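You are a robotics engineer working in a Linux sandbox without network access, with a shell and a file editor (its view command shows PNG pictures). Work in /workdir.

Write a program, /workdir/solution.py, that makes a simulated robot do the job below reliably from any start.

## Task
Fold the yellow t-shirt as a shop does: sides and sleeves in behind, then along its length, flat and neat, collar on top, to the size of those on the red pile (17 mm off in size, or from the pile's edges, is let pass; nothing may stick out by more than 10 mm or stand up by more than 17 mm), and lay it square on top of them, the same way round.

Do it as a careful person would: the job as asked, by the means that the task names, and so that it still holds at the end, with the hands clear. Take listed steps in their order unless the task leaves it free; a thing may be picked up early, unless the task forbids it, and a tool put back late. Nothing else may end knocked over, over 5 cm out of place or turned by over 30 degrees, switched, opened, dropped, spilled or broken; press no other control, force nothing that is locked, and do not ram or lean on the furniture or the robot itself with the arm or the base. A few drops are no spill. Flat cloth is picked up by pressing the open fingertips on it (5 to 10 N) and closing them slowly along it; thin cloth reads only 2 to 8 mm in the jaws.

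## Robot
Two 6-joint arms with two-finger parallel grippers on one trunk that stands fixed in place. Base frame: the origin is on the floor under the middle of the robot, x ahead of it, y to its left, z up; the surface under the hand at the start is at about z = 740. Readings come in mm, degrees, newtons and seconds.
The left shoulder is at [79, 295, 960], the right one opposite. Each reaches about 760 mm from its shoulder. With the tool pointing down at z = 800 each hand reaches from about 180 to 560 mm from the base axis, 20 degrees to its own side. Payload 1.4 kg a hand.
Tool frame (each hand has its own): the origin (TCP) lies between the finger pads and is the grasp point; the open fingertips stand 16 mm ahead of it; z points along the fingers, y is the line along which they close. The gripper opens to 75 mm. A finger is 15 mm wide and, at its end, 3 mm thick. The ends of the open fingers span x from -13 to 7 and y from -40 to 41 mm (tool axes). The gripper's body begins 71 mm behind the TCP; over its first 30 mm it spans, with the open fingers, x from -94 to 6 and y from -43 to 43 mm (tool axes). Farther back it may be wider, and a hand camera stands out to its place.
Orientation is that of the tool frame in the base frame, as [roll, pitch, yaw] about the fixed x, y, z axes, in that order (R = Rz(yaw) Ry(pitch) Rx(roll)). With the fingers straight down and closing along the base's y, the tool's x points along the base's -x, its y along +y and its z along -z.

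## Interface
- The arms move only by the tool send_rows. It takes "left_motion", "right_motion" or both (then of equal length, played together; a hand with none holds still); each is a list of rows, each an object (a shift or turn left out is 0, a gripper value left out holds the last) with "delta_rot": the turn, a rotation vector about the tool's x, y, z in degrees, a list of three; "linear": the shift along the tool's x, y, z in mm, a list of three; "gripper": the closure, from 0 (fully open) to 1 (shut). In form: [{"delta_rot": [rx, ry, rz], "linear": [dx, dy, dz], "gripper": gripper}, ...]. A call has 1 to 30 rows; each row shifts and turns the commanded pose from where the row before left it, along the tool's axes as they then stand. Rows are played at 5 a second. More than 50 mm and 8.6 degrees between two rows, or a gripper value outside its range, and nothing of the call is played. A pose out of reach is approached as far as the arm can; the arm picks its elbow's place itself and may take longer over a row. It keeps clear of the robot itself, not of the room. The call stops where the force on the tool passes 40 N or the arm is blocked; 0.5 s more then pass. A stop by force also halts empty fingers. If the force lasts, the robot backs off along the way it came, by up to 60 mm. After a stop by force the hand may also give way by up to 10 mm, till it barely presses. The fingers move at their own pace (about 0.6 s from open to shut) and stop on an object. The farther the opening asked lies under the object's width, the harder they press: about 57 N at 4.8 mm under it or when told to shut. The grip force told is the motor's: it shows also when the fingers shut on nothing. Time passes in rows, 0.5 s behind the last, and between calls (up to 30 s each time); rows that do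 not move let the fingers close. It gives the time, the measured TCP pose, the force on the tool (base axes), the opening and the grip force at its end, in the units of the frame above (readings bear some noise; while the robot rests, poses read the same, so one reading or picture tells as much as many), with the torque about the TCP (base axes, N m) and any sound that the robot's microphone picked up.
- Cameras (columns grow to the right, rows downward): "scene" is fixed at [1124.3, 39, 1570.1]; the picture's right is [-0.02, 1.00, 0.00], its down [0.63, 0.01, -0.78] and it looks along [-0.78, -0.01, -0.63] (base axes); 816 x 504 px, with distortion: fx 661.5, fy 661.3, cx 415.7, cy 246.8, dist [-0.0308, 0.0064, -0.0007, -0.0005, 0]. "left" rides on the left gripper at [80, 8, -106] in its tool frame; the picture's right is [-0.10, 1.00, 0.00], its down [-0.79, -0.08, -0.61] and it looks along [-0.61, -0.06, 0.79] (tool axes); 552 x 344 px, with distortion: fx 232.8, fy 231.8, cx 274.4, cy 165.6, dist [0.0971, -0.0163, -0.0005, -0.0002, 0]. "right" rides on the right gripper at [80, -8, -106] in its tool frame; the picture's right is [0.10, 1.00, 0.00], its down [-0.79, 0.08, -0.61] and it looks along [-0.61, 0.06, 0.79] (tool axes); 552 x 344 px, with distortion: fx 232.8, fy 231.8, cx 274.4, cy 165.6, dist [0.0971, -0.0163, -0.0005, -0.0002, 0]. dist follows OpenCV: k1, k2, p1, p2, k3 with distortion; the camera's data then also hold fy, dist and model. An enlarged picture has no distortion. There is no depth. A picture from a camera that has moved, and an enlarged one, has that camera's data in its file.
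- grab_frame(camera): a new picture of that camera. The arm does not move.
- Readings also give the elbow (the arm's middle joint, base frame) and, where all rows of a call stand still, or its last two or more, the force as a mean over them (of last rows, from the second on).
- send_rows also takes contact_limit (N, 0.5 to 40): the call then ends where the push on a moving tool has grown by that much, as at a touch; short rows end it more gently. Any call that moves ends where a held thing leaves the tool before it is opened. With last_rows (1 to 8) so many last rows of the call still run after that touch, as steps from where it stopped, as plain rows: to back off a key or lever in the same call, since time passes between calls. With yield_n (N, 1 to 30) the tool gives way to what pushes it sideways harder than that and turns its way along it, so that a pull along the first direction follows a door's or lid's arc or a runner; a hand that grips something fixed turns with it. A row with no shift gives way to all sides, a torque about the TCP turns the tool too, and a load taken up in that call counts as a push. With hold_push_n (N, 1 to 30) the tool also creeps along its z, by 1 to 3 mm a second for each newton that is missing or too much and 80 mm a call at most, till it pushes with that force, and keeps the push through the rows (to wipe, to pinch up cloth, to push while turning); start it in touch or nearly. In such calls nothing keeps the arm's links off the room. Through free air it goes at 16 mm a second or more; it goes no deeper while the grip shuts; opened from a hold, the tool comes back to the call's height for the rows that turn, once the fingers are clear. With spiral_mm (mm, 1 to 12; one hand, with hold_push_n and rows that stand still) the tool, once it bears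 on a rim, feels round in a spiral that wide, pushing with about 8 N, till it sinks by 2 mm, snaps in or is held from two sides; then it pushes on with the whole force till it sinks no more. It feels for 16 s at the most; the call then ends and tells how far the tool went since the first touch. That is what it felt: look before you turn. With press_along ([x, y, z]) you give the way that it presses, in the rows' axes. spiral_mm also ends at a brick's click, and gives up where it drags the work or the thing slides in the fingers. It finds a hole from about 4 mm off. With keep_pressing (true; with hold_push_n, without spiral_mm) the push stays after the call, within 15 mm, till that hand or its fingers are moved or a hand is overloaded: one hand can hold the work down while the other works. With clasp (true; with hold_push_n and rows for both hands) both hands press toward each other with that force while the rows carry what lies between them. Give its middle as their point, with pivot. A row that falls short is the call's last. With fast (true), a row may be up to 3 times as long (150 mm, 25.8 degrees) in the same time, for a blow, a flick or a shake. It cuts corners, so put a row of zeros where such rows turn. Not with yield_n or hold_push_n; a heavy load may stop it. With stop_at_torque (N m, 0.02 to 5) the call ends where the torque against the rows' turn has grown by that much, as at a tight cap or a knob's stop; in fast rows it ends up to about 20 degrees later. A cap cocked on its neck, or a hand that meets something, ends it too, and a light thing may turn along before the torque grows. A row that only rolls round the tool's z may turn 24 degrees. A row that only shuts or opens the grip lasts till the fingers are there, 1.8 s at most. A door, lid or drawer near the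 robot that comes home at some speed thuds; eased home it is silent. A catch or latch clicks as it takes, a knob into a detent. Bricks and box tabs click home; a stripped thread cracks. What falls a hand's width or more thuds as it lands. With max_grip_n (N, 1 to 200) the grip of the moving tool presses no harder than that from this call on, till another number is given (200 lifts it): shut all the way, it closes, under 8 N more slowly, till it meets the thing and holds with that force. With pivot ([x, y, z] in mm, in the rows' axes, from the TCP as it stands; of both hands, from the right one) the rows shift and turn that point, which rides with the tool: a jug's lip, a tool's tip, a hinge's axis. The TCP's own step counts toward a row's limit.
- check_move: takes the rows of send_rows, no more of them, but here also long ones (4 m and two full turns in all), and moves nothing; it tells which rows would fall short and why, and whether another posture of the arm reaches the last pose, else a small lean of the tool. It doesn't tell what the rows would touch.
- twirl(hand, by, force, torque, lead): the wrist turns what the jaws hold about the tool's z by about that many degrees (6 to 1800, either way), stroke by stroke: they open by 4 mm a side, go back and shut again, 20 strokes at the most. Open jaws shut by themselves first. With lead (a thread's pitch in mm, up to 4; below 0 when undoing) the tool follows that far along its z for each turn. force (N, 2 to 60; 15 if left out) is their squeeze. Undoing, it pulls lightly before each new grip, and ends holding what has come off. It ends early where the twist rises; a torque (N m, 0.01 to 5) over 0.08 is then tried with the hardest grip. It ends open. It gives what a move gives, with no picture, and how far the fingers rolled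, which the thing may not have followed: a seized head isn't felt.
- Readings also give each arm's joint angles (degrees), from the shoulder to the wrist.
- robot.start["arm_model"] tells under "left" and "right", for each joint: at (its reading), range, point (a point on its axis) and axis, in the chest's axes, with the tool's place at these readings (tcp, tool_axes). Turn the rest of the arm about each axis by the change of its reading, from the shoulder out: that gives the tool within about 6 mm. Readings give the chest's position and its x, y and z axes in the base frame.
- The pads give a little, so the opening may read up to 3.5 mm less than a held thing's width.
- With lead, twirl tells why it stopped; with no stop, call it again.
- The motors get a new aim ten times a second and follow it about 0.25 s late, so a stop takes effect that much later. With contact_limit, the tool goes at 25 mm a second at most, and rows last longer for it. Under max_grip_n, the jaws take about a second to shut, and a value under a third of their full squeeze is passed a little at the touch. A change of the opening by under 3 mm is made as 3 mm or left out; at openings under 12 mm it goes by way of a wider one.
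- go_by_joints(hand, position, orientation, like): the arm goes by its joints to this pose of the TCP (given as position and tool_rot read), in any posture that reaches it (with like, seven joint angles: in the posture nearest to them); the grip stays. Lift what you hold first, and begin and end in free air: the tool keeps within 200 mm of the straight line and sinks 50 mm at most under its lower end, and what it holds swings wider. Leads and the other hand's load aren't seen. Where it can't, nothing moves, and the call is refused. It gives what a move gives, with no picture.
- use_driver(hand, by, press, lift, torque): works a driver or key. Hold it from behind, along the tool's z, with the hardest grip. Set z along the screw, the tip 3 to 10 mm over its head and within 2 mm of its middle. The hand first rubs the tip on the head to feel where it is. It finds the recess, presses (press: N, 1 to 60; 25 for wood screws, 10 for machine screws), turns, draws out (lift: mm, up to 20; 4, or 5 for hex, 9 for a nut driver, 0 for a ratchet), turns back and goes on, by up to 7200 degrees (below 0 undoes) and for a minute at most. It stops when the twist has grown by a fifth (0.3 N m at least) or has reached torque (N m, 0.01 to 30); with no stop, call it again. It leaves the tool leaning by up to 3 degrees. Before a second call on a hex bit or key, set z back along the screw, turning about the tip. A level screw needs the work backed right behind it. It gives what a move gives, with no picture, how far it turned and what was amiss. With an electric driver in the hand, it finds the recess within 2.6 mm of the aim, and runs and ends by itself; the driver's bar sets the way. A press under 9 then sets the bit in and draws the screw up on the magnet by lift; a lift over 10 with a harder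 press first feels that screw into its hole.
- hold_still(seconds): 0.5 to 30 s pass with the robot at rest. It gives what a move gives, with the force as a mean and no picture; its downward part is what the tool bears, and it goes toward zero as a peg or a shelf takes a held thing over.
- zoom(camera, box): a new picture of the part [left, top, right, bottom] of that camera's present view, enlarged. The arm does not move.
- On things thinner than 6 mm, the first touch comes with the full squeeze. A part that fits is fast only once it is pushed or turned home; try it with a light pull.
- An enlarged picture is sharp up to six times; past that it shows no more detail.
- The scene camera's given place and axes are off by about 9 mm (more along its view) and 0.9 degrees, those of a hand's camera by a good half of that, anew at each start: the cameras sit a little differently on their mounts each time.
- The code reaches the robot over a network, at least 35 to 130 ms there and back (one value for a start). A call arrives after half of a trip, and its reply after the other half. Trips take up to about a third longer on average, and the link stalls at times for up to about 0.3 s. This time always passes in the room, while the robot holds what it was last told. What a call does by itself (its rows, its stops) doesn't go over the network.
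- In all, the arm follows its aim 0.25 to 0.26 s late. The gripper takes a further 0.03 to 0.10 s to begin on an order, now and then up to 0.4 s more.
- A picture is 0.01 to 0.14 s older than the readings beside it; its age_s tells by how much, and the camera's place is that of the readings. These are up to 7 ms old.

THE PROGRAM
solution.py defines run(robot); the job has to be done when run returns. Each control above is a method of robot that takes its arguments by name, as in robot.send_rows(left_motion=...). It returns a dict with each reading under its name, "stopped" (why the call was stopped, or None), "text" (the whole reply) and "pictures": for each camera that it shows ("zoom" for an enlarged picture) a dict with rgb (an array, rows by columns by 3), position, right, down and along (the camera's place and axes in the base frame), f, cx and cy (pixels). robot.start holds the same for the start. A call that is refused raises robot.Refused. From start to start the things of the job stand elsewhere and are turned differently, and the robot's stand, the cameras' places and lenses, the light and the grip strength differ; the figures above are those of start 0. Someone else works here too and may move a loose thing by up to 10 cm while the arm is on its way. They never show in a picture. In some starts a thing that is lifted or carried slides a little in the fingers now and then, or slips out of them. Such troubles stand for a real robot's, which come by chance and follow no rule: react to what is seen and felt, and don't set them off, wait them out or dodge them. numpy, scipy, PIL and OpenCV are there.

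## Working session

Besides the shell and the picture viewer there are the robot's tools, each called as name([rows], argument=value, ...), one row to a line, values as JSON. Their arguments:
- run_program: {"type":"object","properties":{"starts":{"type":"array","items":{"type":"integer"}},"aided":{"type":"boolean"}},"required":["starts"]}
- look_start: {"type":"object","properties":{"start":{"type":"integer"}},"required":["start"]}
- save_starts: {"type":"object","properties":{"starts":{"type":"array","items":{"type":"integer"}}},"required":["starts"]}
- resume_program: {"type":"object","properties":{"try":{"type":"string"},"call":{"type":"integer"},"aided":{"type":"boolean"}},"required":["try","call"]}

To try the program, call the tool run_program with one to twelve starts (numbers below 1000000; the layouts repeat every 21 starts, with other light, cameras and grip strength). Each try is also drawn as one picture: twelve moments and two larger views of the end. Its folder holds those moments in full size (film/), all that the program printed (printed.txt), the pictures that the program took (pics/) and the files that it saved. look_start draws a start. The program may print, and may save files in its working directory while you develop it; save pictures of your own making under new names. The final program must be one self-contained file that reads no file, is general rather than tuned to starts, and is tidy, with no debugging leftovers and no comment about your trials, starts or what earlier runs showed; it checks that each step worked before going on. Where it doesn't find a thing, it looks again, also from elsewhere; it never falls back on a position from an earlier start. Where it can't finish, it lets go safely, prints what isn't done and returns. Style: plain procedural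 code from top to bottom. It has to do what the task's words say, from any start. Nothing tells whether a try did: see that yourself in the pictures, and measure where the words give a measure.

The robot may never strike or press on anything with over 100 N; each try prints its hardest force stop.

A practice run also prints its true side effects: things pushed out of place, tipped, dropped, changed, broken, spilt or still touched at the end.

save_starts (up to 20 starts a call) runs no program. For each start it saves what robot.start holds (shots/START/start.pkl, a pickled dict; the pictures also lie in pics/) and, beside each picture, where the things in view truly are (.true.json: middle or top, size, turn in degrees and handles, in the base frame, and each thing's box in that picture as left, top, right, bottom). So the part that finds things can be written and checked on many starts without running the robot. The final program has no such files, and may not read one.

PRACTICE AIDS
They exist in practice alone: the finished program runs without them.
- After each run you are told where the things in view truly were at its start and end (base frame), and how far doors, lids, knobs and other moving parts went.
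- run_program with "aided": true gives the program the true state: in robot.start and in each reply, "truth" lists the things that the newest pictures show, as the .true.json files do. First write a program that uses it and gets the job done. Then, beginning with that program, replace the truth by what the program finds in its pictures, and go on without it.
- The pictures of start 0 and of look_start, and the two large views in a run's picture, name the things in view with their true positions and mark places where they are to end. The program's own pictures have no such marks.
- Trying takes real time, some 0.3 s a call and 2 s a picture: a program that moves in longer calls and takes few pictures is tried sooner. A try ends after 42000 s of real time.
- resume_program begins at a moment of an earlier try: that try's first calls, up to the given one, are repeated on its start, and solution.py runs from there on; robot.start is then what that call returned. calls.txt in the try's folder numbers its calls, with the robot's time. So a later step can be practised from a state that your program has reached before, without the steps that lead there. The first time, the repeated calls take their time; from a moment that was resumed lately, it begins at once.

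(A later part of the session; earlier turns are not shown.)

```bash
cd /workdir/dev; cat parts/p3_hands.py parts/p4_spread.py
```

```text
# ---------------------------------------------------------------- handling cloth

PINCH = SimpleNamespace(opening=36.0, force=7.0, inset=18.0, across=0.0, drop=12.0)
PINCH_LEANS = np.array([-30.0, -15, 0, 10, 20, 28, 35, 40, 44])
# Ways to hold a hand that carries cloth: its lean away from the shoulder, its lean sideways and its roll.
STANCES = np.array(list(itertools.product(range(-30, 121, 15), range(-60, 61, 20), range(-120, 121, 15))), float)
UNFIT = 100.0                                            # the strain of a posture that can't be taken


def off_box(points, low, high):
    """Distance from points to a box, below 0 inside."""
    outside = np.maximum(low - points, points - high)
    return length(np.maximum(outside, 0)) + np.minimum(outside.max(-1), 0)


def off_pile(bot, points):
    return off_box(from_table(bot.pile.pose, points), -bot.pile.size / 2, bot.pile.size / 2)


def off_platform(points):
    return off_box(points, PLATFORM[0, :2], PLATFORM[1, :2])


def lying_room(bot, points):
    """How far points lie inside the part of the table that is free and can be seen."""
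    return np.minimum(np.minimum(table_room(bot, points) + 10, off_pile(bot, points) - 10), off_platform(points) + 20)


def pinching_room(bot, hand, points, jaws=None):
    """How far points lie inside the part of the table where a hand can pinch, with its jaws along any bearing or a given one."""
    way = points - bot.arms[hand].root[:2]
    reach = 662 if jaws is None else 545 + 117 * np.abs(wrap(bearing(way) - jaws, 180)) / 90
    return np.min([reach - length(way), off_platform(points) - 40, table_room(bot, points) - 20, off_pile(bot, points) - 35], 0)


def laying_room(bot, hand, points):
    """How far points lie inside the part of the table where a hand can put cloth down."""
    radius = length(points - bot.arms[hand].root[:2])
    return np.min([720 - radius, off_platform(points) - 40, off_pile(bot, points) - 35], 0)


def pair_room(bot, places):
    """Roughly the room between the arms with their hands at these places, by hand; below 0 where they meet or cross."""
    rooms = []
    for hand in HANDS:
        root = bot.arms[hand].root[:2]
        way, other = places[hand] - root, places[OTHER[hand]] - root
        along = np.clip((other * way).sum(-1) / length(way) ** 2, 0, 1)[..., None]
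        behind = SIDE[hand] * wrap(bearing(other) - bearing(way)) > 0
        rooms.append(np.where(behind, -1, 1) * length(other - along * way))
    return np.where(np.maximum(*rooms) > 0, np.abs(rooms).min(0), -50) - 120


def ease(*rooms):
    """One figure for several margins, each given for a few points: the less, the easier."""
    return sum((np.exp(-np.maximum(room, 0) / 25) + np.maximum(-room, 0) / 4).sum(tuple(range(1, room.ndim))) for room in rooms)


def lifting_room(bot, hand, tips):
    return np.minimum(765 - length(tips - bot.arms[hand].root), length(tips[..., :2] - bot.arms[hand].root[:2]) - 190)


def strain(bot, hand, q, others=None):
    """How ill postures suit an arm, by the room left to its joints and around its links."""
    arm = bot.arms[hand]
    balls = arm_balls(arm, q)
    gap = room_around(balls, np.where(off_pile(bot, balls[..., :2]) < BALL_RADII, bot.pile.top, bot.table_z))
    if others is not None:
        gap = np.minimum(gap, room_between(balls, others) - 16)
    room = joint_room(arm, q)
    return 3 * np.exp(-np.maximum(room, 0) / 7) + 3 * np.exp(-np.maximum(gap, 0) / 15) + UNFIT * ((room < 2) | (gap < 7))


def pinch_posture(bot, hand, point, jaws, slack, others=None):
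    """The best posture with both fingertips on the table at a point, and its strain.

    The jaws should close along the bearing `jaws`; to miss that by `slack` degrees counts as a strain of 1.
    """
    miss, lean = (x.ravel() for x in np.meshgrid(np.arange(0, 360, 10.0), PINCH_LEANS))
    tips = at_height(point, bot.table_z + 7 * np.abs(np.sin(np.radians(lean))))
    q = joints_for(bot.arms[hand], tips, pointing_down(jaws + 90 + miss, lean))
    cost = strain(bot, hand, q, others) + (wrap(miss, 180) / slack) ** 2 + 0.5 * (lean / 40) ** 2 + 0.3 * (q[:, 5] / 90) ** 2
    return q[cost.argmin()], cost.min()


def stance_tools(arm, tips, stances):
    lean, sideways, roll = np.moveaxis(stances, -1, 0)
    return turn(2, bearing(tips - arm.root)) @ (turn(1, 180 - lean) @ turn(0, sideways) @ turn(2, roll))


def turn_about_vertical(tools, first):
    m = tools @ first.T
    return np.degrees(np.arctan2(m[..., 1, 0] - m[..., 0, 1], m[..., 0, 0] + m[..., 1, 1]))


def plan_carry(bot, hand, start, tips, turns, slack, fingers, others=None):
    """Postures that take a hand from `start` through these places of its tip, and their worst strain.

    The hand turns about the vertical by `turns`, to within `slack`. It points along the vectors `fingers`
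    as far as it can; the longer they are, the more that counts.
    """
    arm = bot.arms[hand]
    tools = stance_tools(arm, tips[:, None], STANCES)
    q = joints_for(arm, tips[:, None], tools)
    strains = strain(bot, hand, q, None if others is None else others[:, None])
    costs = (strains - (tools[..., 2] * np.reshape(fingers, (-1, 1, 3))).sum(-1)
             + (wrap(turn_about_vertical(tools, tip_pose(arm, start)[1]) - np.reshape(turns, (-1, 1))) / slack) ** 2)
    kept = np.argsort(costs, 1)[:, :250]
    total, last, links = np.zeros(1), start[None], []
    for postures, cost, keep in zip(q, costs, kept):
        steps = total + (((postures[keep, None] - last) / 30) ** 2).sum(-1)
        links.append(steps.argmin(1))
        total, last = steps.min(1) + cost[keep], postures[keep]
    chosen = [total.argmin()]
    for link in links[:0:-1]:
        chosen.insert(0, link[chosen[0]])
    stances = STANCES[kept[np.arange(len(tips)), chosen]]
    rough, smooth = (joints_for(arm, tips, stance_tools(arm, tips, s))
                     for s in (stances, ndimage.gaussian_filter1d(stances, 0.8, axis=0, mode="nearest")))
    path = np.where(strain(bot, hand, smooth, others)[:, None] < UNFIT, smooth, rough)
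    return path, strain(bot, hand, path, others).max()


def plan_move(bot, grips, tracks, turns, slack, fingers=(0, 0, -0.5)):
    """Postures to pinch at `grips` (point, bearing of the jaws, its slack) and to carry along `tracks`, for one or two hands."""
    best = None
    for order in itertools.permutations(grips):
        move = SimpleNamespace(starts={}, paths={}, strain=0, opening=PINCH.opening)
        idle = OTHER[order[0]]
        others = None if idle in grips else np.repeat(arm_balls(bot.arms[idle], PARKED)[None], len(tracks[order[0]]) + 1, 0)
        for hand in order:
            move.starts[hand], first = pinch_posture(bot, hand, *grips[hand], None if others is None else others[0])
            move.paths[hand], worst = plan_carry(bot, hand, move.starts[hand], tracks[hand], turns, slack, fingers,
                                                 None if others is None else others[1:])
            move.strain += first + worst
            others = arm_balls(bot.arms[hand], np.vstack([move.starts[hand], move.paths[hand]]))
        if best is None or move.strain < best.strain:
            best = move
        if best.strain < 6:
            break
    return best


def backed_off(bot, hand, q, height):
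    """The posture q with the hand raised, and drawn back along its fingers as far as the arm needs."""
    arm = bot.arms[hand]
    tip, tool = tip_pose(arm, q)
    share = np.linspace(0, 1, 5)[:, None]
    options = joints_for(arm, tip + height * ((1 - share) * [0, 0, 1] + share * tool[:, 2] / min(tool[2, 2], -0.6)), tool)
    return options[np.argmin(strain(bot, hand, options) + share[:, 0])]


def holding(bot, hand):
    return 0.8 < bot.reply[hand + "_gripper_width"] < 25


def shifted(bot, hand, q, shift):
    tip, tool = tip_pose(bot.arms[hand], q)
    return joints_for(bot.arms[hand], tip + shift, tool)


def pinch(bot, postures, opening):
    """Press the open fingertips on the cloth and close them slowly. Tells whether all hands hold cloth."""
    travel(bot, {hand: backed_off(bot, hand, postures[hand], 130) if hand in postures else PARKED for hand in HANDS}, opening)
    regain_aim(bot)
    paths = {hand: [backed_off(bot, hand, q, height) for height in (30, 4)]
             + [pushing(bot.arms[hand], q, [0, 0, -force]) for force in PINCH.force + 0.15 * np.arange(-3, 4)]
             for hand, q in postures.items()}
    return (play(bot, paths, [None] * 4 + [*between(opening, 13, 3), 0], np.r_[260, [130] * 8])
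            and all(holding(bot, hand) for hand in postures))


def let_go(bot, hands):
    """Open the fingers and lift the hands off the cloth."""
    postures = {hand: joints_aimed(bot, hand) for hand in hands}
    play(bot, {hand: [backed_off(bot, hand, q, height) for height in (0.5, 1, 25, 80, 160)] for hand, q in postures.items()},
         [40], np.array([150, 150, 150, 300, 450]))


def carry_out(bot, move):
    """Pinch, carry and let go. Tells whether the cloth stayed in the fingers all the way."""
    done = (pinch(bot, move.starts, move.opening) and play(bot, move.paths, speed=move.speeds)
            and all(holding(bot, hand) for hand in move.paths))
    let_go(bot, move.paths)
    return done
# ---------------------------------------------------------------- spreading the shirt

LONGEST_HANG = 520.0
SIDE_GRIPS = np.array([SLEEVE_TIP - [4, 17], HEM_CORNER + [13, -13]])
LOOP = 20.0                                              # pinched cloth comes to lie so far beyond the hand that lays it


def find_pile(bot, near=None):
    seen = find_patch(bot, 2, bot.table_z + 33, near, "red pile")
    centre, size, angle = cv2.minAreaRect(seen.outline.astype(np.float32))
    pose = np.r_[centre, angle + 90 * (size[1] > size[0])]
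    corners = to_table(pose, [[x * max(size) / 2, y] for x in (1, -1) for y in np.linspace(-0.4, 0.4, 17) * min(size)])
    shoulders_ahead = np.diff(map_value(seen.distance, corners).reshape(2, -1).mean(1))[0] < 0
    pose, size = measure_folded(seen, pose + [0, 0, 0 if shoulders_ahead else 180])
    bot.pile = SimpleNamespace(pose=pose, size=size, top=bot.table_z + 42)


def find_shirt(bot, near=None, height=3):
    return find_patch(bot, 1, bot.table_z + height, near, "yellow shirt")


def all_lays(bot):
    """Places on the table, each with every way to head for it: x, y and bearing."""
    lays = np.mgrid[0:860:20, -840:841:20, 0:360:7.5].reshape(3, -1).T
    return lays[(table_room(bot, lays[:, :2]) > 0) & (np.max([laying_room(bot, hand, lays[:, :2]) for hand in HANDS], 0) > -20)]


def placed(lays, points):
    """Points given in the frames of many lays, as places on the table."""
    points = np.asarray(points, float)
    along = heading(lays[:, None, 2])
    return lays[:, None, :2] + along * points[:, :1] + along[..., ::-1] * [-1, 1] * points[:, 1:]


def two_grips_cost(bot, lays, points, hands=HANDS):
    """How hard it is to pinch two points of each lay at once, the first with one of these hands."""
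    first, second = np.moveaxis(placed(lays, points), 1, 0)
    return np.min([ease(pinching_room(bot, hand, first), pinching_room(bot, OTHER[hand], second),
                        pair_room(bot, {hand: first, OTHER[hand]: second})) for hand in hands], 0)


def lift_and_lay(bot, first, lay, hang):
    """Places through which the middle of what is held goes up and is then drawn out toward `lay`, and the share of the way up."""
    top = lay[:2] - (hang - 10) * heading(lay[2])
    share = np.linspace(0, 1, 7)[1:, None]
    up = at_height(first + (top - first) * share ** 1.3, bot.table_z + (hang + 15) * (1 - (1 - share[:, 0]) ** 1.3))
    down = between(up[-1], at_height(lay[:2], bot.table_z + PINCH.drop), 7)
    return np.vstack([at_height(first, bot.table_z + 30), up, down]), np.r_[0, share[:, 0], np.ones(7)]


def plan_draw_out(bot, grip):
    """The move that lifts the shirt at one grip and lays it out in a line, so that its lowest point trails."""
    lays = all_lays(bot)
    lying = [[-x, y] for x in (120, 300, 470) for y in (-90, 90)]
    lays = lays[lying_room(bot, placed(lays, lying)).min(1) > -60]
    top = placed(lays, [[10 - LONGEST_HANG, 0]])[:, 0]
    common = ease(lying_room(bot, placed(lays, lying)), off_platform(top) - 40) + length(top - grip[0]) / 1500
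    common += sum(two_grips_cost(bot, lays, [[0, 0], [-far, side]]) for far, side in ((410, 40), (480, -40))) / 2
    options = []
    for hand in HANDS:
        cost = common + ease(laying_room(bot, hand, lays[:, :2]), pinching_room(bot, hand, grip[0][None]),
                             lifting_room(bot, hand, at_height(top, bot.table_z + LONGEST_HANG + 15)))
        options += [(cost[i], hand, lays[i]) for i in np.argsort(cost)[:40:13]]
    for cost, hand, lay in sorted(options, key=lambda option: option[0]):
        track, _ = lift_and_lay(bot, grip[0], lay, LONGEST_HANG)
        move = plan_move(bot, {hand: grip + (50,)}, {hand: track}, np.zeros(len(track)), 1000)
        if move.strain < UNFIT:
            move.lay, move.lying, move.cost = lay, to_table(lay, lying + [[20, 0], [-LONGEST_HANG, 0]]), cost
            move.speeds = np.r_[150, [480] * 6, [380] * 5, 260, 260]
            return move


def plan_spread(bot, grips, span, hang, lying, wanted, then=None):
    """The move that lifts the shirt at two grips, stretches it and lays it out behind the hands.

    `lying` are points of the cloth in the frame of a lay in which the first grip ends on the left.
    `wanted(lays, side)` gives the further cost of each lay, where the first grip ends on that side (1 left).
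    `then(lay, side)` may give tracks along which the two hands go on.
    """
    options = []
    for side in (1, -1):
        lays = all_lays(bot)
        rooms = lying_room(bot, placed(lays, lying * [1, side]))
        lays, rooms = lays[rooms.min(1) > -50], rooms[rooms.min(1) > -50]
        ends, tops = (placed(lays, mirrored([x, side * span / 2])) for x in (0, 10 - hang))
        common = ease(rooms, off_platform(tops) - 25) + wanted(lays, side)
        for hands in (HANDS, HANDS[::-1]):
            ahead = 90 * SIDE[hands[0]]
            swing = wrap(lays[:, 2] + 90 * side - ahead) - wrap(bearing(grips[0][0] - grips[1][0]) - ahead)
            cost = common + 0.5 * (swing / 120) ** 2
            for places in ([grip[0][None] for grip in grips], np.moveaxis(tops, 1, 0), np.moveaxis(ends, 1, 0)):
                cost = cost + ease(pair_room(bot, dict(zip(hands, places))))
            for i, hand in enumerate(hands):
                cost = cost + ease(pinching_room(bot, hand, grips[i][0][None]) + 10, laying_room(bot, hand, ends[:, i]),
                                   lifting_room(bot, hand, at_height(tops[:, i], bot.table_z + hang + 15)) + 10)
            options += [(cost[i], hands, side, lays[i], swing[i]) for i in np.argsort(cost)[:60:15]]
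    for cost, hands, side, lay, swing in sorted(options, key=lambda option: option[0])[:6]:
        apart = grips[0][0] - grips[1][0]
        middles, share = lift_and_lay(bot, (grips[0][0] + grips[1][0]) / 2, lay, hang)
        halves = at_height(heading(bearing(apart) + swing * share) * (span * share + length(apart) * (1 - share))[:, None] / 2, 0)
        tracks = np.array([middles + halves, middles - halves])
        further = then and then(lay, side)
        if further is not None:
            tracks = np.concatenate([tracks, further], 1)
        extra = tracks.shape[1] - len(share)
        move = plan_move(bot, {hand: grip + (50,) for hand, grip in zip(hands, grips)}, dict(zip(hands, tracks)),
                         swing * np.r_[share, np.ones(extra)], 70)
        if move.strain < UNFIT:
            move.lay, move.side, move.lying, move.cost, move.folds = lay, side, to_table(lay, lying * [1, side]), cost, extra > 0
            move.speeds = np.r_[150, [380] * 6, [330] * 5, 200, 200, [220] * extra]
            return move


def plan_by_ends(bot, shirt, ends):
    """Spread a shirt that lies in a line by its two ends, of which the first is taken for a cuff."""
    span = length(ends[0] - ends[1]) - 2 * PINCH.inset + 30
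    lying = np.array([[x, y] for x, half in ((10, 250), (-160, 200), (-310, 140)) for y in (half, -half)], float)

    def wanted(lays, side):
        return sum(share * two_grips_cost(bot, lays, [[0, way * span / 2], [-285, way * 125]]) for share, way in ((0.75, -side), (0.25, side)))

    return plan_spread(bot, [grip_at_tip(shirt, end) for end in ends], span, 320, lying, wanted)


def plan_by_side(bot, shirt, tips, side, face_up):
    """Lay the shirt out flat by the sleeve tip and hem corner on one side (1 left, seen toward the collar).

    If it comes to lie face down, that side is folded in before the hands let go.
    """
    frame = np.r_[SIDE_GRIPS.mean(0), bearing(SIDE_GRIPS[0] - SIDE_GRIPS[1]) + 90]
    span = length(SIDE_GRIPS[0] - SIDE_GRIPS[1]) + 5

    def in_lay(points):
        return from_table(frame, points) * [1, -1] + [LOOP, 0]

    def poses_of(lays, way):
        origin, ahead = np.moveaxis(placed(lays, in_lay([[0, 0], [1, 0]]) * [1, way]), 1, 0)
        return np.c_[origin, bearing(ahead - origin)]

    def face_down(way):
        return face_up is not None and face_up == (way == side)

    def wanted(lays, way):
        poses = poses_of(lays, way)
        again = [two_grips_cost(bot, poses, SIDE_GRIPS * [1, y]) for y in (way, -way)]
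        if face_down(way):
            return folding_cost(bot, poses, [way] if bot.fold_back else [1, -1]) + 0.1 * again[0]
        return 8 + np.minimum(*again)

    def then(lay, way):
        if face_down(way) and bot.fold_back:
            pose = poses_of(lay[None], way)[0]
            starts = to_table(lay, mirrored([0, way * span / 2]))
            ends = to_table(pose, from_table(pose, starts) * [1, -1] + [0, -way * 2 * SIDE_FOLD])
            return [arc(bot, start, end, PINCH.drop) for start, end in zip(starts, ends)]

    lying = in_lay(np.vstack([mirrored(point) for point in HALF_SHIRT[[2, 5, 8]]]))
    move = plan_spread(bot, [grip_at_tip(shirt, tip) for tip in tips], span, -lying[:, 0].min(), lying, wanted, then)
    if move:
        move.pose = poses_of(move.lay[None], move.side)[0]
    return move
```

```bash
cd /workdir/dev; cat parts/p5_fold.py ex.py x3.py x5.py
```

```text
# ---------------------------------------------------------------- folding

FOLDED = np.array([222.0, 185.0])
SIDE_FOLD = FOLDED[1] / 2 + 4                            # the hand's way is mirrored about a line so far from the middle
CUFF_GRIP = np.array([-143.0, 209.0])
FOLD_GRIP = SimpleNamespace(inset=6.0, opening=44.0, hang=195.0, beyond=22.0)


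def arc(bot, start, end, first_height=0.0, last_height=16.0):
    """A flat arc that turns a flap over without pulling at the cloth that lies."""
    share = np.linspace(0, 1, 9)[1:]
    heights = first_height + (last_height - first_height) * share + (10 + 0.3 * length(end - start)) * np.sin(np.pi * share)
    return at_height(start + (end - start) * (1 - np.cos(np.pi * share[:, None])) / 2, bot.table_z + heights)


def plan_pull(bot, grips, ends, last_height=16.0):
    """The move that pinches at one or two grips and turns the cloth over to these ends; None if no arm can."""
    tracks = [arc(bot, grip[0], end, 0, last_height) for grip, end in zip(grips, ends)]
    moves = [plan_move(bot, {hand: grip + (35,) for hand, grip in zip(hands, grips)}, dict(zip(hands, tracks)), np.zeros(len(tracks[0])), 25)
             for hands in itertools.permutations(HANDS, len(grips))]
    move = min(moves, key=lambda move: move.strain)
    move.speeds, move.way = 220, unit(ends[0] - grips[0][0])
    return move if move.strain < UNFIT else None


def carrier(bot):
    return min(HANDS, key=lambda hand: length(bot.pile.pose[:2] - bot.arms[hand].root[:2]))


def folding_cost(bot, poses, sides):
    """How hard it is to fold these sides of a shirt that lies face down at these poses, then its length, and to pick it up."""
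    def pull_cost(start, end):
        start, end = np.moveaxis(placed(poses, [start, end]), 1, 0)
        return np.min([ease(pinching_room(bot, hand, start), laying_room(bot, hand, end)) for hand in HANDS], 0)

    cost = sum(pull_cost(CUFF_GRIP * [1, side], [CUFF_GRIP[0], side * (2 * SIDE_FOLD - CUFF_GRIP[1])]) for side in sides)
    fold = placed(poses, [[-FOLDED[0], 0]])[:, 0]
    return cost + pull_cost([14 - SHIRT_LENGTH, 0], [-40, 0]) + ease(pinching_room(bot, carrier(bot), fold, poses[:, 2]))


def straight_edge(shirt, pose, side):
    """The folded edge on one side of a pose, as the pose of its point beside the collar; None if it isn't straight."""
    x, y = from_table(pose, shirt.outline).T
    on_edge = (side * y > 20) & (x > 25 - SHIRT_LENGTH) & (x < -45)
    if on_edge.sum() < 40:
        return None
    slope, offset = np.polyfit(x[on_edge], y[on_edge], 1)
    if np.std(y[on_edge] - slope * x[on_edge]) < 8:
        return np.r_[to_table(pose, [0, offset]), pose[2] + np.degrees(np.arctan(slope))]


def plan_onto_pile(bot, fold, turn_over, aim):
    """The move that takes the folded shirt at its fold (a pose, x toward the collar) and lays that at the pose `aim` on the pile."""
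    hand, hang, top = carrier(bot), FOLD_GRIP.hang, bot.pile.top
    root = bot.arms[hand].root[:2]
    grip = to_table(fold, [FOLD_GRIP.inset, 0])
    up = [at_height(to_table(fold, [x, 0]), bot.table_z + z) for x, z in ((10, 25), (40, 90), (85, 165), (125, hang + 30))]
    swing = wrap(aim[2] - fold[2] + 180 * turn_over)
    best = None
    for margin, way in itertools.product((25, -20, -60), sorted([swing, swing - np.sign(swing) * 360], key=abs)):
        down = [at_height(to_table(aim, [FOLD_GRIP.beyond + x, 0]), top + z) for x, z in
                [(hang + margin, hang + 40), (hang + margin, hang), (0.75 * hang + 25, 0.75 * hang), (0.5 * hang + 25, 0.5 * hang),
                 (0.25 * hang + 25, 0.27 * hang), (25, 25), (0, 14)]]
        down[2][:2] = to_table(aim, [FOLD_GRIP.beyond + min(0.75 * hang + 25, hang + margin), 0])
        share = np.linspace(0, 1, 7)[1:-1]
        first, last = up[-1][:2] - root, down[0][:2] - root
        radii = length(first) + (length(last) - length(first)) * share
        across = at_height(root + radii[:, None] * heading(bearing(first) + wrap(bearing(last) - bearing(first)) * share), top + hang + 45)
        turns = way * np.r_[np.zeros(len(up)), share, np.ones(len(down))]
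        move = plan_move(bot, {hand: (grip, fold[2], 8)}, {hand: np.vstack([up, across, down])}, turns, 6)
        twist_left = wrap(turn_about_vertical(*tip_pose(bot.arms[hand], np.array([move.paths[hand][-1], move.starts[hand]]))[1]) - way)
        move.cost = move.strain + (25 - margin) / 25 + (twist_left / 6) ** 2
        if best is None or move.cost < best.cost:
            best = move
        if best.cost < 4:
            break
    best.opening, best.speeds = FOLD_GRIP.opening, np.r_[120, [250] * 3, [300] * 6, 150, [200] * 4, 100]
    return best if best.strain < UNFIT else None
"""Experimental operations."""
from dbg import *
def pull(bot,grips,ends,last=16.,lean=0.,weight=4.,slack=35):
    tracks=[arc(bot,g[0],e,0,last) for g,e in zip(grips,ends)]; way=unit(np.mean([e-g[0] for g,e in zip(grips,ends)],0)); n=len(tracks[0])
    a=np.radians(lean)*np.linspace(0,1,n+1)[1:]; f=np.c_[-np.sin(a)[:,None]*way,-np.cos(a)]*np.linspace(0.5,weight,n)[:,None]
    moves=[plan_move(bot,{h:g+(slack,) for h,g in zip(hs,grips)},dict(zip(hs,tracks)),np.zeros(n),25,f) for hs in itertools.permutations(HANDS,len(grips))]
    m=min(moves,key=lambda m:m.strain); m.way=way; m.speeds=220
    for h in m.paths:
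        t0,T0=tip_pose(bot.arms[h],m.starts[h]); t1,T1=tip_pose(bot.arms[h],m.paths[h][-1])
        print('  plan',h,'strain %.1f'%m.strain,t0,'jaws %.0f'%wrap(bearing(T0[:,1])-bearing(way),180),'->',t1,'back lean %.0f side %.0f'%(np.degrees(np.arctan2(-T1[:2,2]@way,-T1[2,2])),np.degrees(np.arcsin(np.cross(way,T1[:2,2])))))
    return m
def fold_over(bot,m,opening,comb=0,comb_z=12,tag='',gap=30):
    assert m.strain<UNFIT
    ok=pinch(bot,m.starts,opening); w=np.r_[m.way,0]
    if not ok:
        for h in m.paths: bot.robot.grab_frame(camera=h)
        let_go(bot,m.paths); return False
    for h in m.paths:
        off=tip_now(bot,h)-tip_pose(bot.arms[h],m.starts[h])[0]; print('  got',h,off,bot.reply[h+'_gripper_width'])
        off[2]=0; shift=off-2*w*(off@w); n=len(m.paths[h])
        m.paths[h]=shifted(bot,h,m.paths[h],off+(shift-off)*np.linspace(0,1,n+1)[1:,None])
        bot.robot.grab_frame(camera=h)
    ok=ok and play(bot,m.paths,speed=m.speeds) and all(holding(bot,h) for h in m.paths)
    for h in m.paths:
        print('  laid',h,tip_now(bot,h)-tip_pose(bot.arms[h],m.paths[h][-1])[0]); peek(bot,tip_now(bot,h),90,tag=f'{tag} held {h}'); bot.robot.grab_frame(camera=h)
    paths={}
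    for h in m.paths:
        q=joints_aimed(bot,h); dz=np.array([0,0,np.clip(bot.table_z+comb_z-tip_now(bot,h)[2],-10,5)])*(comb>0)
        qs=[shifted(bot,h,q,s) for s in (0.5*w,w+dz*0.5,w*comb/2+dz,w*comb+dz)]
        paths[h]=qs+[backed_off(bot,h,qs[-1],z) for z in (25,80,160)]
    play(bot,paths,[gap],np.array([150,150,130,130,150,300,450]))
    print('  ok',ok); return ok
def corner_grip(shirt,place,inset,reach=40):
    tip=tip_near(shirt,place,reach)
    if tip is None: tip=shirt.outline[length(shirt.outline-place).argmin()]
    inward=unit(shirt.points[length(shirt.points-tip)<35].mean(0)-tip)
    return tip+inset*inward,bearing(inward)
def edge_grip(shirt,place,inset):
    tip=shirt.outline[length(shirt.outline-place).argmin()]; inward=unit(shirt.points[length(shirt.points-tip)<30].mean(0)-tip)
    return tip+inset*inward,bearing(inward)
def plan_slide(bot,start,end,points,z,across=None,hands_ok=HANDS):
    """Press on `points` (frame of the pose) and move the pose from start to end."""
    swing=wrap(end[2]-start[2]); n=int(max(length(end[:2]-start[:2])/35,abs(swing)/9,2))+1
    poses=np.linspace(start,np.r_[end[:2],start[2]+swing],n+1); tracks=np.moveaxis(placed(poses,points),1,0)
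    yaws=np.arange(0,360,15.); leans=np.arange(-30,51,2.5); best=None
    def options(hand,track):
        tips=at_height(track[None,:,None],z+7*np.abs(np.sin(np.radians(leans))))
        q=joints_for(bot.arms[hand],tips,pointing_down(yaws[:,None,None]+poses[None,:,None,2],leans))
        c=strain(bot,hand,q)+0.5*(leans/40)**2+0.3*(q[...,5]/90)**2
        pick=np.round(ndimage.gaussian_filter1d(c.argmin(2).astype(float),1,axis=1,mode='nearest')).astype(int)
        q=np.take_along_axis(q,pick[...,None,None],2)[:,:,0]; c=np.take_along_axis(c,pick[...,None],2)[...,0].max(1)
        if across is not None: c=c+(wrap(yaws+90-across,180)/50)**2
        return [(c[i],q[i]) for i in np.argsort(c)[:6]]
    for hands in itertools.permutations(hands_ok,len(points)):
        for combo in itertools.product(*[options(h,t) for h,t in zip(hands,tracks)]):
            cost=sum(c for c,_ in combo)
            if len(hands)==2:
                gap=room_between(*[arm_balls(bot.arms[h],q) for h,(_,q) in zip(hands,combo)]).min(); cost+=3*np.exp(-max(gap,0)/15)+UNFIT*(gap<7)
            if best is None or cost<best.strain: best=SimpleNamespace(strain=cost,paths={h:q for h,(_,q) in zip(hands,combo)})
    return best
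def slide(bot,m,force=3.,opening=75,mu=0.5,tag=''):
    print('  slide strain',m.strain); assert m.strain<UNFIT
    travel(bot,{h:backed_off(bot,h,m.paths[h][0],130) if h in m.paths else PARKED for h in HANDS},opening); regain_aim(bot)
    paths={}
    for h,q in m.paths.items():
        arm=bot.arms[h]; tips=tip_pose(arm,q)[0]; way=unit(np.gradient(tips*[1,1,0],axis=0))
        paths[h]=[backed_off(bot,h,q[0],40),backed_off(bot,h,q[0],12),pushing(arm,q[0],[0,0,-force])]+[pushing(arm,p,w*mu*force+[0,0,-force]) for p,w in zip(q[1:],way[1:])]
    n=len(paths[h]); play(bot,paths,speed=np.r_[260,130,130,[200]*(n-3)])
    for h,q in m.paths.items():
        T=tip_pose(bot.arms[h],joints_now(bot,h))[1]
        print('  slid',h,tip_now(bot,h)-tip_pose(bot.arms[h],q[-1])[0],'way',way[-1],'twist',turn_about_vertical(T,tip_pose(bot.arms[h],q[-1])[1]),bot.reply[h+'_force']); bot.robot.grab_frame(camera=h)
    play(bot,{h:[backed_off(bot,h,joints_now(bot,h),z) for z in (1,30,90)] for h in m.paths},speed=np.array([200,200,400]))
def climb(bot,grip,jaws,track,turns,opening,tag=''):
    moves=[plan_move(bot,{h:(grip,jaws,35)},{h:track},turns,8) for h in HANDS]; m=min(moves,key=lambda m:m.strain); h,=m.paths
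    print('  climb',h,m.strain); assert m.strain<UNFIT
    ok=pinch(bot,m.starts,opening); off=tip_now(bot,h)-tip_pose(bot.arms[h],m.starts[h])[0]; print('  got',off,bot.reply[h+'_gripper_width']); bot.robot.grab_frame(camera=h)
    path=shifted(bot,h,m.paths[h],off*[1,1,0]); n=len(path)
    for a,b in zip([0,n//2,3*n//4],[n//2,3*n//4,n]):
        play(bot,{h:path[a:b]},speed=200); peek(bot,tip_now(bot,h)+[40,80,-30],230,tag=f'{tag} climb {b}')
    print('  laid',tip_now(bot,h)-tip_pose(bot.arms[h],path[-1])[0],bot.reply[h+'_gripper_width']); bot.robot.grab_frame(camera=h)
    let_go(bot,m.paths)
def box_of(pose,size): return to_table(pose,np.array(size)/2*[[1,1],[1,-1],[-1,-1],[-1,1],[1,1]])

def by_corner(bot,shirt,pack,size,z0,goal,z1,lift,corner=(-1,-1),opening=36,inset=20,sweep=45,tag=''):
    grip,jaws=corner_grip(shirt,to_table(pack,size/2*corner),inset,30); own=from_table(pack,grip); end=to_table(goal,own)
    way=unit(end-goal[:2]); swing=wrap(goal[2]-pack[2]); full=lift>250
    s=np.linspace(1,0,8); down=at_height(end-way*((0.85*lift+sweep)*s)[:,None],z1+14+(lift-14)*np.interp(s,[0,0.15,0.85,1],[0,0.12,0.9,1]))
    H=max(z0,z1)+lift; out=unit(grip-pack[:2])
    up=at_height(grip-out*np.array([0,0.1,0.25,0.4])[:,None]*lift*full,np.r_[z0+20,z0+0.3*(H-z0),z0+0.65*(H-z0),H])
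    across=between(up[-1],at_height(down[0,:2],H),max(length(up[-1,:2]-down[0,:2])/60,abs(swing)/15,2))
    track=np.vstack([up,across,down[1:]]); turns=swing*np.r_[np.zeros(4),np.linspace(0,1,len(across)+1)[1:],np.ones(7)]
    moves=[plan_move(bot,{h:(grip,jaws,25)},{h:track},turns,8) for h in HANDS]; m=min(moves,key=lambda m:m.strain); h,=m.paths
    m.starts[h]=shifted(bot,h,m.starts[h],[0,0,z0-bot.table_z])
    print('  corner',h,m.strain,'swing',swing,'twist',turn_about_vertical(*tip_pose(bot.arms[h],np.array([m.paths[h][-1],m.starts[h]]))[1])); assert m.strain<UNFIT
    ok=pinch(bot,m.starts,opening); off=tip_now(bot,h)-tip_pose(bot.arms[h],m.starts[h])[0]; print('  got',off,bot.reply[h+'_gripper_width']); bot.robot.grab_frame(camera=h)
    path=shifted(bot,h,m.paths[h],np.r_[turn(2,swing)[:2,:2]@off[:2],0]*np.linspace(0,1,len(track))[:,None]); n=len(path)
    for a,b in zip([0,n-7,n-4],[n-7,n-4,n]):
        play(bot,{h:path[a:b]},speed=260 if a==0 else 200); t=tip_now(bot,h); peek(bot,np.r_[t[:2]-60*way,(t[2]+z1)/2],280,tag=f'{tag} {b}')
    print('  laid',tip_now(bot,h)-tip_pose(bot.arms[h],path[-1])[0],bot.reply[h+'_gripper_width']); bot.robot.grab_frame(camera=h)
    let_go(bot,m.paths)

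def truth_line(bot,tag):
    print('  ',tag,[(t['centre'],t.get('yaw') or (t['top_z'],round(float(bearing(np.array(t['neck'])-t['centre'])),1))) for t in bot.robot.truth])
def plan_drag(bot,shirt,pack,size,goal,lift,trail=195.):
    grip,jaws=corner_grip(shirt,to_table(pack,size/2*[-1,-1]),20,30); end=to_table(goal,from_table(pack,grip))
    first=bearing(grip-pack[:2]); last=first+wrap(goal[2]-pack[2]); end=end-8*heading(last)
    r,a=(x.ravel() for x in np.meshgrid(np.arange(240,441,20.),np.arange(-60,61,2.)))
    via=end-r[:,None]*heading(last+a); P=np.concatenate([np.linspace(grip+0*via,via,8),between(via,end+0*via,14)]); H=[first+0*r]
    for step in np.diff(P,axis=0): H.append(H[-1]+np.degrees(length(step)/trail*np.sin(np.radians(bearing(step)-H[-1]))))
    H=np.array(H); h='right'
    cost=(wrap(H[-1]-last)/1.5)**2+(a/12)**2+ease(laying_room(bot,h,via)+0*r)+length(via-grip)/300+np.abs(wrap(bearing(via-grip)-first))/60
    i=cost.argmin(); P,H=P[:,i],H[:,i]; print('  via',via[i],r[i],a[i],'headings',H[[0,7,14,-1]],last)
    togo=np.r_[np.cumsum(length(np.diff(P,axis=0))[::-1])[::-1],0]
    x=lift**2/(lift+130); d=np.r_[np.linspace(togo[0]-10,x+15,11),[(k*lift)**2/(k*lift+130) for k in (0.95,0.7,0.4,0)]]
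    z=np.r_[np.interp(d[:11],[x+15,160,300,380],[bot.pile.top+lift,bot.pile.top+0.7*lift,bot.pile.top+30,bot.table_z+45]),bot.pile.top+14+(lift-14)*np.array([0.95,0.7,0.4,0])]; z[0]=bot.table_z+25
    f=lambda v:np.interp(-d,-togo,v); track=np.c_[f(P[:,0]),f(P[:,1]),z]; print(track)
    m=plan_move(bot,{h:(grip,jaws,25)},{h:track},f(H)-first,8); m.headings=f(H); m.end=end; return m
def drag(bot,m,tag):
    h,=m.paths; print('  drag strain',m.strain); assert m.strain<UNFIT
    assert pinch(bot,m.starts,36); off=tip_now(bot,h)-tip_pose(bot.arms[h],m.starts[h])[0]; print('  got',off,bot.reply[h+'_gripper_width']); bot.robot.grab_frame(camera=h)
    path=shifted(bot,h,m.paths[h],off*[1,1,0]); n=len(path); cuts=[0,6,9,11,n]
    for a,b in zip(cuts,cuts[1:]):
        play(bot,{h:path[a:b]},speed=260); t=tip_now(bot,h); peek(bot,np.r_[t[:2]-100*heading(m.headings[b-1]),790],230,tag=f'{tag} {b}'); bot.robot.grab_frame(camera=h)
        truth_line(bot,f'{b} tip {t} model {m.headings[b-1]:.0f}')
    print('  laid',tip_now(bot,h)-tip_pose(bot.arms[h],path[-1])[0],bot.reply[h+'_gripper_width'])
    let_go(bot,m.paths)
def relay(bot,shirt,pack,size,goal,lift,tag):
    grip,jaws=corner_grip(shirt,to_table(pack,size/2*[-1,-1]),20,30); end=to_table(goal,from_table(pack,grip)); way=unit(end-goal[:2]); end=end-8*way
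    z=lift*np.array([0.15,0.45,0.75,1]); out=unit(grip-pack[:2]); h='right'; swing=wrap(goal[2]-pack[2])
    up=at_height(grip-out*(z**2/(z+90))[:,None],bot.pile.top+z+8); z=lift*np.array([1,0.85,0.65,0.45,0.3,0.15,0])
    down=at_height(end-way*(z**2/(z+130))[:,None],bot.pile.top+14+z*(lift-14)/lift)
    m=plan_move(bot,{h:(grip,jaws,25)},{h:np.vstack([up,down])},swing*np.r_[0,0,0.3,0.7,np.ones(7)],8); print('  relay',m.strain); assert m.strain<UNFIT
    m.starts[h]=shifted(bot,h,m.starts[h],[0,0,bot.pile.top-bot.table_z])
    assert pinch(bot,m.starts,36); off=tip_now(bot,h)-tip_pose(bot.arms[h],m.starts[h])[0]; print('  got',off,bot.reply[h+'_gripper_width'])
    path=shifted(bot,h,m.paths[h],off*[1,1,0])
    for a,b in ((0,5),(5,11)):
        play(bot,{h:path[a:b]},speed=260); t=tip_now(bot,h); peek(bot,np.r_[t[:2]-60*way,(t[2]+790)/2],280,tag=f'{tag} {b}'); truth_line(bot,f'{b} tip {t}')
    let_go(bot,m.paths)
import os; os.environ["OPENBLAS_NUM_THREADS"]="1"
import sys; sys.path.insert(0,'/workdir/dev')
from dbg import *
def look(bot,name,near,height=3,**k):
    s=find_shirt(bot,near,height); keep(bot.robot,bot,name,s,**k); return s
def true_face(bot,pose):
    c=np.array(things(bot.robot,'yellow')[0]['own_corners'])[:,:2]
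    y=from_table(pose,c)[:,1]
    return bool(y[3]>y[2])
def collar_zoom(bot,pose,tag):
    pts=at_height(to_table(pose,[[x,y] for x in (10,-90) for y in (-80,80)]),bot.table_z+3)
    for again in range(2):
        qual={h:sight_quality(bot,h,joints_now(bot,h)[None],pts).min() for h in HANDS}; h=max(qual,key=qual.get)
        if qual[h]>0.6 or again: break
        look_at(bot,pts[:,:2],[])
    v=snap(bot,h); C,A=camera_pose(bot,v); px=pixels_of(v.lens,(pts-C)@A)
    box=np.clip(np.r_[px.min(0)-4,px.max(0)+4],0,[551,343,551,343]).astype(int).tolist()
    try: p=bot.robot.zoom(camera=h,box=box)['pictures']['zoom']
    except Exception as e: print('zoom',e); return
    bot.robot.note('collar',bot=slim(bot),hand=h,q=v.q,pose=pose,face=true_face(bot,pose),tag=tag)
def do(bot,move,name,inward=None,mirror=False):
    print('MOVE',name,'strain %.1f'%move.strain,'cost',getattr(move,'cost',None),getattr(move,'lay',''),{h:(tip_pose(bot.arms[h],move.starts[h])[0],tip_pose(bot.arms[h],move.paths[h][-1])[0]) for h in move.paths})
    ok=pinch(bot,move.starts,move.opening,inward)
    for h in move.paths:
        bot.robot.grab_frame(camera=h); off=tip_now(bot,h)-tip_pose(bot.arms[h],move.starts[h])[0]; print('  got',h,off)
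        if mirror:
            off[2]=0; w=np.r_[move.way,0]; shift=off-2*w*(off@w); n=len(move.paths[h])
            move.paths[h]=shifted(bot,h,move.paths[h],off+(shift-off)*np.linspace(0,1,n+1)[1:,None])
    if ok:
        n=len(move.paths[h]); cuts={'side':[0,7,14,n],'carry':[0,4,11,14,n]}.get(name,[0,n//2,n]); sp=np.broadcast_to(move.speeds,n)
        for a,b in zip(cuts,cuts[1:]):
            if b>a and ok:
                ok=play(bot,{h:p[a:b] for h,p in move.paths.items()},speed=sp[a:b]) and all(holding(bot,h) for h in move.paths)
                bot.robot.grab_frame(camera='scene')
        for h in move.paths: bot.robot.grab_frame(camera=h); print('  laid',h,tip_now(bot,h)-tip_pose(bot.arms[h],move.paths[h][-1])[0])
    let_go(bot,move.paths); print('  carried',ok)
    return ok
def inside(pose,x0,x1,half): return to_table(pose,np.mgrid[x0:x1:15,-half:half+1:15].reshape(2,-1).T)
def spread(bot,V):
    shirt=look(bot,'heap',None,8); last=None; kind=None
    for step in range(9):
        move=None
        if kind=='side':
            pose,share=match_rim(shirt,SHIRT_RIM[:,1]*last.side>-40) if last.folds else match_rim(shirt,RIM_X<1)
            print('FLAT',pose,share,'planned',last.pose,'folds',last.folds)
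            bot.robot.note('flat',pose=pose,share=share)
            if share>0.62:
                collar_zoom(bot,pose,'flat')
                if last.folds: return shirt,pose,[last.side]
                if not true_face(bot,pose): return shirt,pose,[-last.side,last.side]
        if kind in('ends','side') or step>0 and len(shirt.points)*4>85000:
            top,ts=match_rim(shirt,TOP_RIM); hem,hs=match_rim(shirt,HEM_RIM); cov=covered(shirt,inside(top,-170,-45,120))
            print('MATCH top %.2f cov %.2f hem %.2f'%(ts,cov,hs))
            for pose,good in sorted([(top,ts-0.42 if cov>0.9 else -1),(hem,hs-0.72)],key=lambda x:-x[1]):
                if good<0 or move: continue
                collar_zoom(bot,pose,'top' if pose is top else 'hem'); opts=[]
                for side in (1,-1):
                    tips=[tip_near(shirt,to_table(pose,p*[1,side]),r) for p,r in ((SLEEVE_TIP,50),(HEM_CORNER,70))]
                    print(' tips',side,tips)
                    if all(t is not None for t in tips) and 265<length(tips[0]-tips[1])<385:
                        PINCH.across=V.across; opts.append(plan_by_side(bot,shirt,tips,side,true_face(bot,pose))); PINCH.across=0
                opts=[m for m in opts if m]
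                if opts: move=min(opts,key=lambda m:m.cost); new='side'
        if not move and kind=='draw':
            x=from_table(last.lay,shirt.outline)[:,0]; ends=[shirt.outline[x.argmax()],shirt.outline[x.argmin()]]
            ends=[e if (t:=tip_near(shirt,e,25)) is None else t for e in ends]; print('LINE',length(ends[0]-ends[1]))
            if length(ends[0]-ends[1])>435: move=plan_by_ends(bot,shirt,ends); new='ends'
        if not move:
            blunt=cloth_around(shirt,40)+np.maximum(25-np.max([pinching_room(bot,h,shirt.outline) for h in HANDS],0),0)/100
            if kind=='draw': blunt+=0.001*(from_table(last.lay,shirt.outline)[:,0]-x.min())
            if kind is None:
                pose,share=match_rim(shirt,CUFF_RIM); blunt+=0.004*np.min([length(shirt.outline-c) for c in to_table(pose,HALF_SHIRT[5:7])],0)
            move=plan_draw_out(bot,grip_at_tip(shirt,shirt.outline[blunt.argmin()])); new='draw'
        ok=do(bot,move,new); last=move; kind=new if ok else 'failed'
        shirt=look(bot,f'{new} {ok}',move.lying if ok else shirt.outline,6 if new=='draw' else 3,marks=[tip_pose(bot.arms[h],move.paths[h][-1])[0] for h in move.paths],lines=[to_table(move.pose,SHIRT_CORNERS)] if new=='side' else [])
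    raise GiveUp('not spread')
@guarded
def run(robot):
    v=[1,2,4,5,6,7,8,9,10,12,15,18].index(start_no()%21)
    V=SimpleNamespace(back=v%2==1,cuff=['anchor','across','plain'][v%3],small=(v//2)%2==1,collar_over=v in(3,4,10),across=90 if v in(2,5,8,11) else 0); print(V)
    bot=wake(robot); bot.fold_back=V.back; survey(bot); find_pile(bot); print('PILE',bot.pile,things(robot,'red'))
    shirt,pose,sides=spread(bot,V)
    opening,inset=(26,12) if V.small else (36,17)
    for side in sides:
        line=np.r_[to_table(pose,[0,side*FOLDED[1]/2]),pose[2]]
        if side==sides[-1]:
            edge=straight_edge(shirt,pose,-side); print('EDGE',None if edge is None else (from_table(pose,edge[:2]),from_table(pose,to_table(edge,[-430,0]))))
            if edge is not None and abs(edge[2]-pose[2])<5: line=np.r_[to_table(edge,[0,side*FOLDED[1]]),edge[2]]
        cuff=to_table(pose,[-149,222*side]); near=shirt.outline[length(shirt.outline-cuff).argmin()]
        inward=unit(shirt.points[length(shirt.points-near)<35].mean(0)-near); grip=near+inset*inward; print('CUFF',length(near-cuff))
        anchor=V.cuff=='anchor'; ref=grip+inward*(opening/2-2) if anchor else grip
        end=to_table(line,from_table(line,grip)*[1,-1]+[0,8*side])
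        move=plan_pull(bot,[(grip,bearing(inward)+90*(V.cuff=='across'))],[end]); move.opening=opening
        ok=do(bot,move,'sleeve',inward if anchor else None,True)
        shirt=look(bot,f'sleeve {V.cuff} {opening}',shirt.outline,7,lines=[to_table(pose,SHIRT_CORNERS),to_table(line,[[0,0],[-430,0]])],marks=[grip,end])
    strip,size=measure_folded(shirt,np.r_[to_table(pose,[-215,0]),pose[2]]); print('STRIP',strip,size)
    top=np.r_[to_table(strip,[size[0]/2,0]),strip[2]]; F=FOLDED[0]+5
    if V.collar_over: a=-16-inset; b=-2*F-a
    else: a=inset-size[0]; b=-2*F-a
    grip,end=to_table(top,[[a,0],[b,0]])
    move=plan_pull(bot,[(grip,top[2])],[end],20); move.opening=opening
    ok=do(bot,move,'length',move.way if V.cuff!='plain' else None,True)
    shirt=look(bot,f'length {V.collar_over}',shirt.outline,10,lines=[to_table(top,[[0,92],[-222,92],[-222,-92],[0,-92]])],marks=[grip,end])
    guess=np.r_[to_table(top,[-333,0]),top[2]+180] if V.collar_over else np.r_[to_table(top,[-111,0]),top[2]]
    pack,size=measure_folded(shirt,guess); print('PACK',pack,size)
    fold=np.r_[to_table(pack,[-size[0]/2,0]),pack[2]]
    aim=np.r_[to_table(bot.pile.pose,[-size[0]/2,0]),bot.pile.pose[2]]
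    move=plan_onto_pile(bot,fold,not V.collar_over,aim)
    ok=do(bot,move,'carry')
    box=to_table(bot.pile.pose,bot.pile.size/2*[[1,1],[1,-1],[-1,-1],[-1,1],[1,1]])
    shirt=look(bot,'placed',box,52,lines=[box],marks=[tip_pose(bot.arms[h],move.paths[h][-1])[0] for h in move.paths])
    pack,size=measure_folded(shirt,bot.pile.pose); print('PLACED',from_table(bot.pile.pose,pack[:2]),pack[2]-bot.pile.pose[2],size,things(robot,'red'))
import os; os.environ["OPENBLAS_NUM_THREADS"]="1"
import sys; sys.path.insert(0,'/workdir/dev')
from ex import *
@guarded
def run(robot):
    bot,k=resumed(robot,'010_start12',190); pile=bot.pile
    shirt=look(bot,'before',k['outline']); pose=np.array([509.3,-182.3,263.7])
    edge=straight_edge(shirt,pose,1); line=np.r_[to_table(edge,[0,-194]),edge[2]]
    grips=[edge_grip(shirt,to_table(pose,[-135,-230]),14),corner_grip(shirt,to_table(pose,[-430,-155]),14)]
    ends=[to_table(line,from_table(line,g[0])*[1,-1]+[0,-6]) for g in grips]
    fold_over(bot,pull(bot,grips,ends,24,0,1),26,35,16,'side')
    shirt=look(bot,'side',shirt.outline,7,marks=[g[0] for g in grips]+ends)
    strip,size=measure_folded(shirt,np.r_[to_table(pose,[-215,0]),pose[2]]); print('STRIP',strip,size); peek(bot,strip[:2],260,tag='strip')
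    goal=np.array([440.,-20,220])
    slide(bot,plan_slide(bot,strip,goal,[[135,0],[-135,0]],bot.table_z+4,90))
    shirt=look(bot,'slid',box_of(goal,size),7,lines=[box_of(goal,size)])
    strip,size=measure_folded(shirt,goal); print('STRIP',strip,size)
    top=np.r_[to_table(strip,[size[0]/2,0]),strip[2]]; F=FOLDED[0]+5
    for attempt in range(3):
        grips=[(corner_grip(shirt,to_table(top,[-20,y]),16+4*attempt,25)[0],top[2]+90) for y in (size[1]/2,-size[1]/2)]
        ends=[to_table(top,from_table(top,g[0])*[-1,1]+[-2*F+30,0]) for g in grips]
        if fold_over(bot,pull(bot,grips,ends,28,0,1),32+8*attempt,25,22,'length'): break
        shirt=look(bot,'again',shirt.outline,7)
    guess=np.r_[to_table(top,[-333,0]),top[2]+180]
    shirt=look(bot,'length',box_of(guess,FOLDED),12,marks=[g[0] for g in grips]+ends,lines=[box_of(guess,FOLDED)])
    pack,size=measure_folded(shirt,guess); print('PACK',pack,size)
    box=box_of(pile.pose,pile.size); goal=pile.pose
    for lift in (90,160,290):
        if lift==90: drag(bot,plan_drag(bot,shirt,pack,size,goal,lift),'drag')
        else: relay(bot,shirt,pack,size,goal,lift,f'lift{lift}')
        shirt=look(bot,f'lift {lift}',box,54,lines=[box]); peek(bot,np.r_[goal[:2],pile.top+10],190,tag=f'{lift} end')
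        print('RED',things(robot,'red')); pack,size=measure_folded(shirt,goal); print('PLACED',from_table(goal,pack[:2]),pack[2]-goal[2],size)
```

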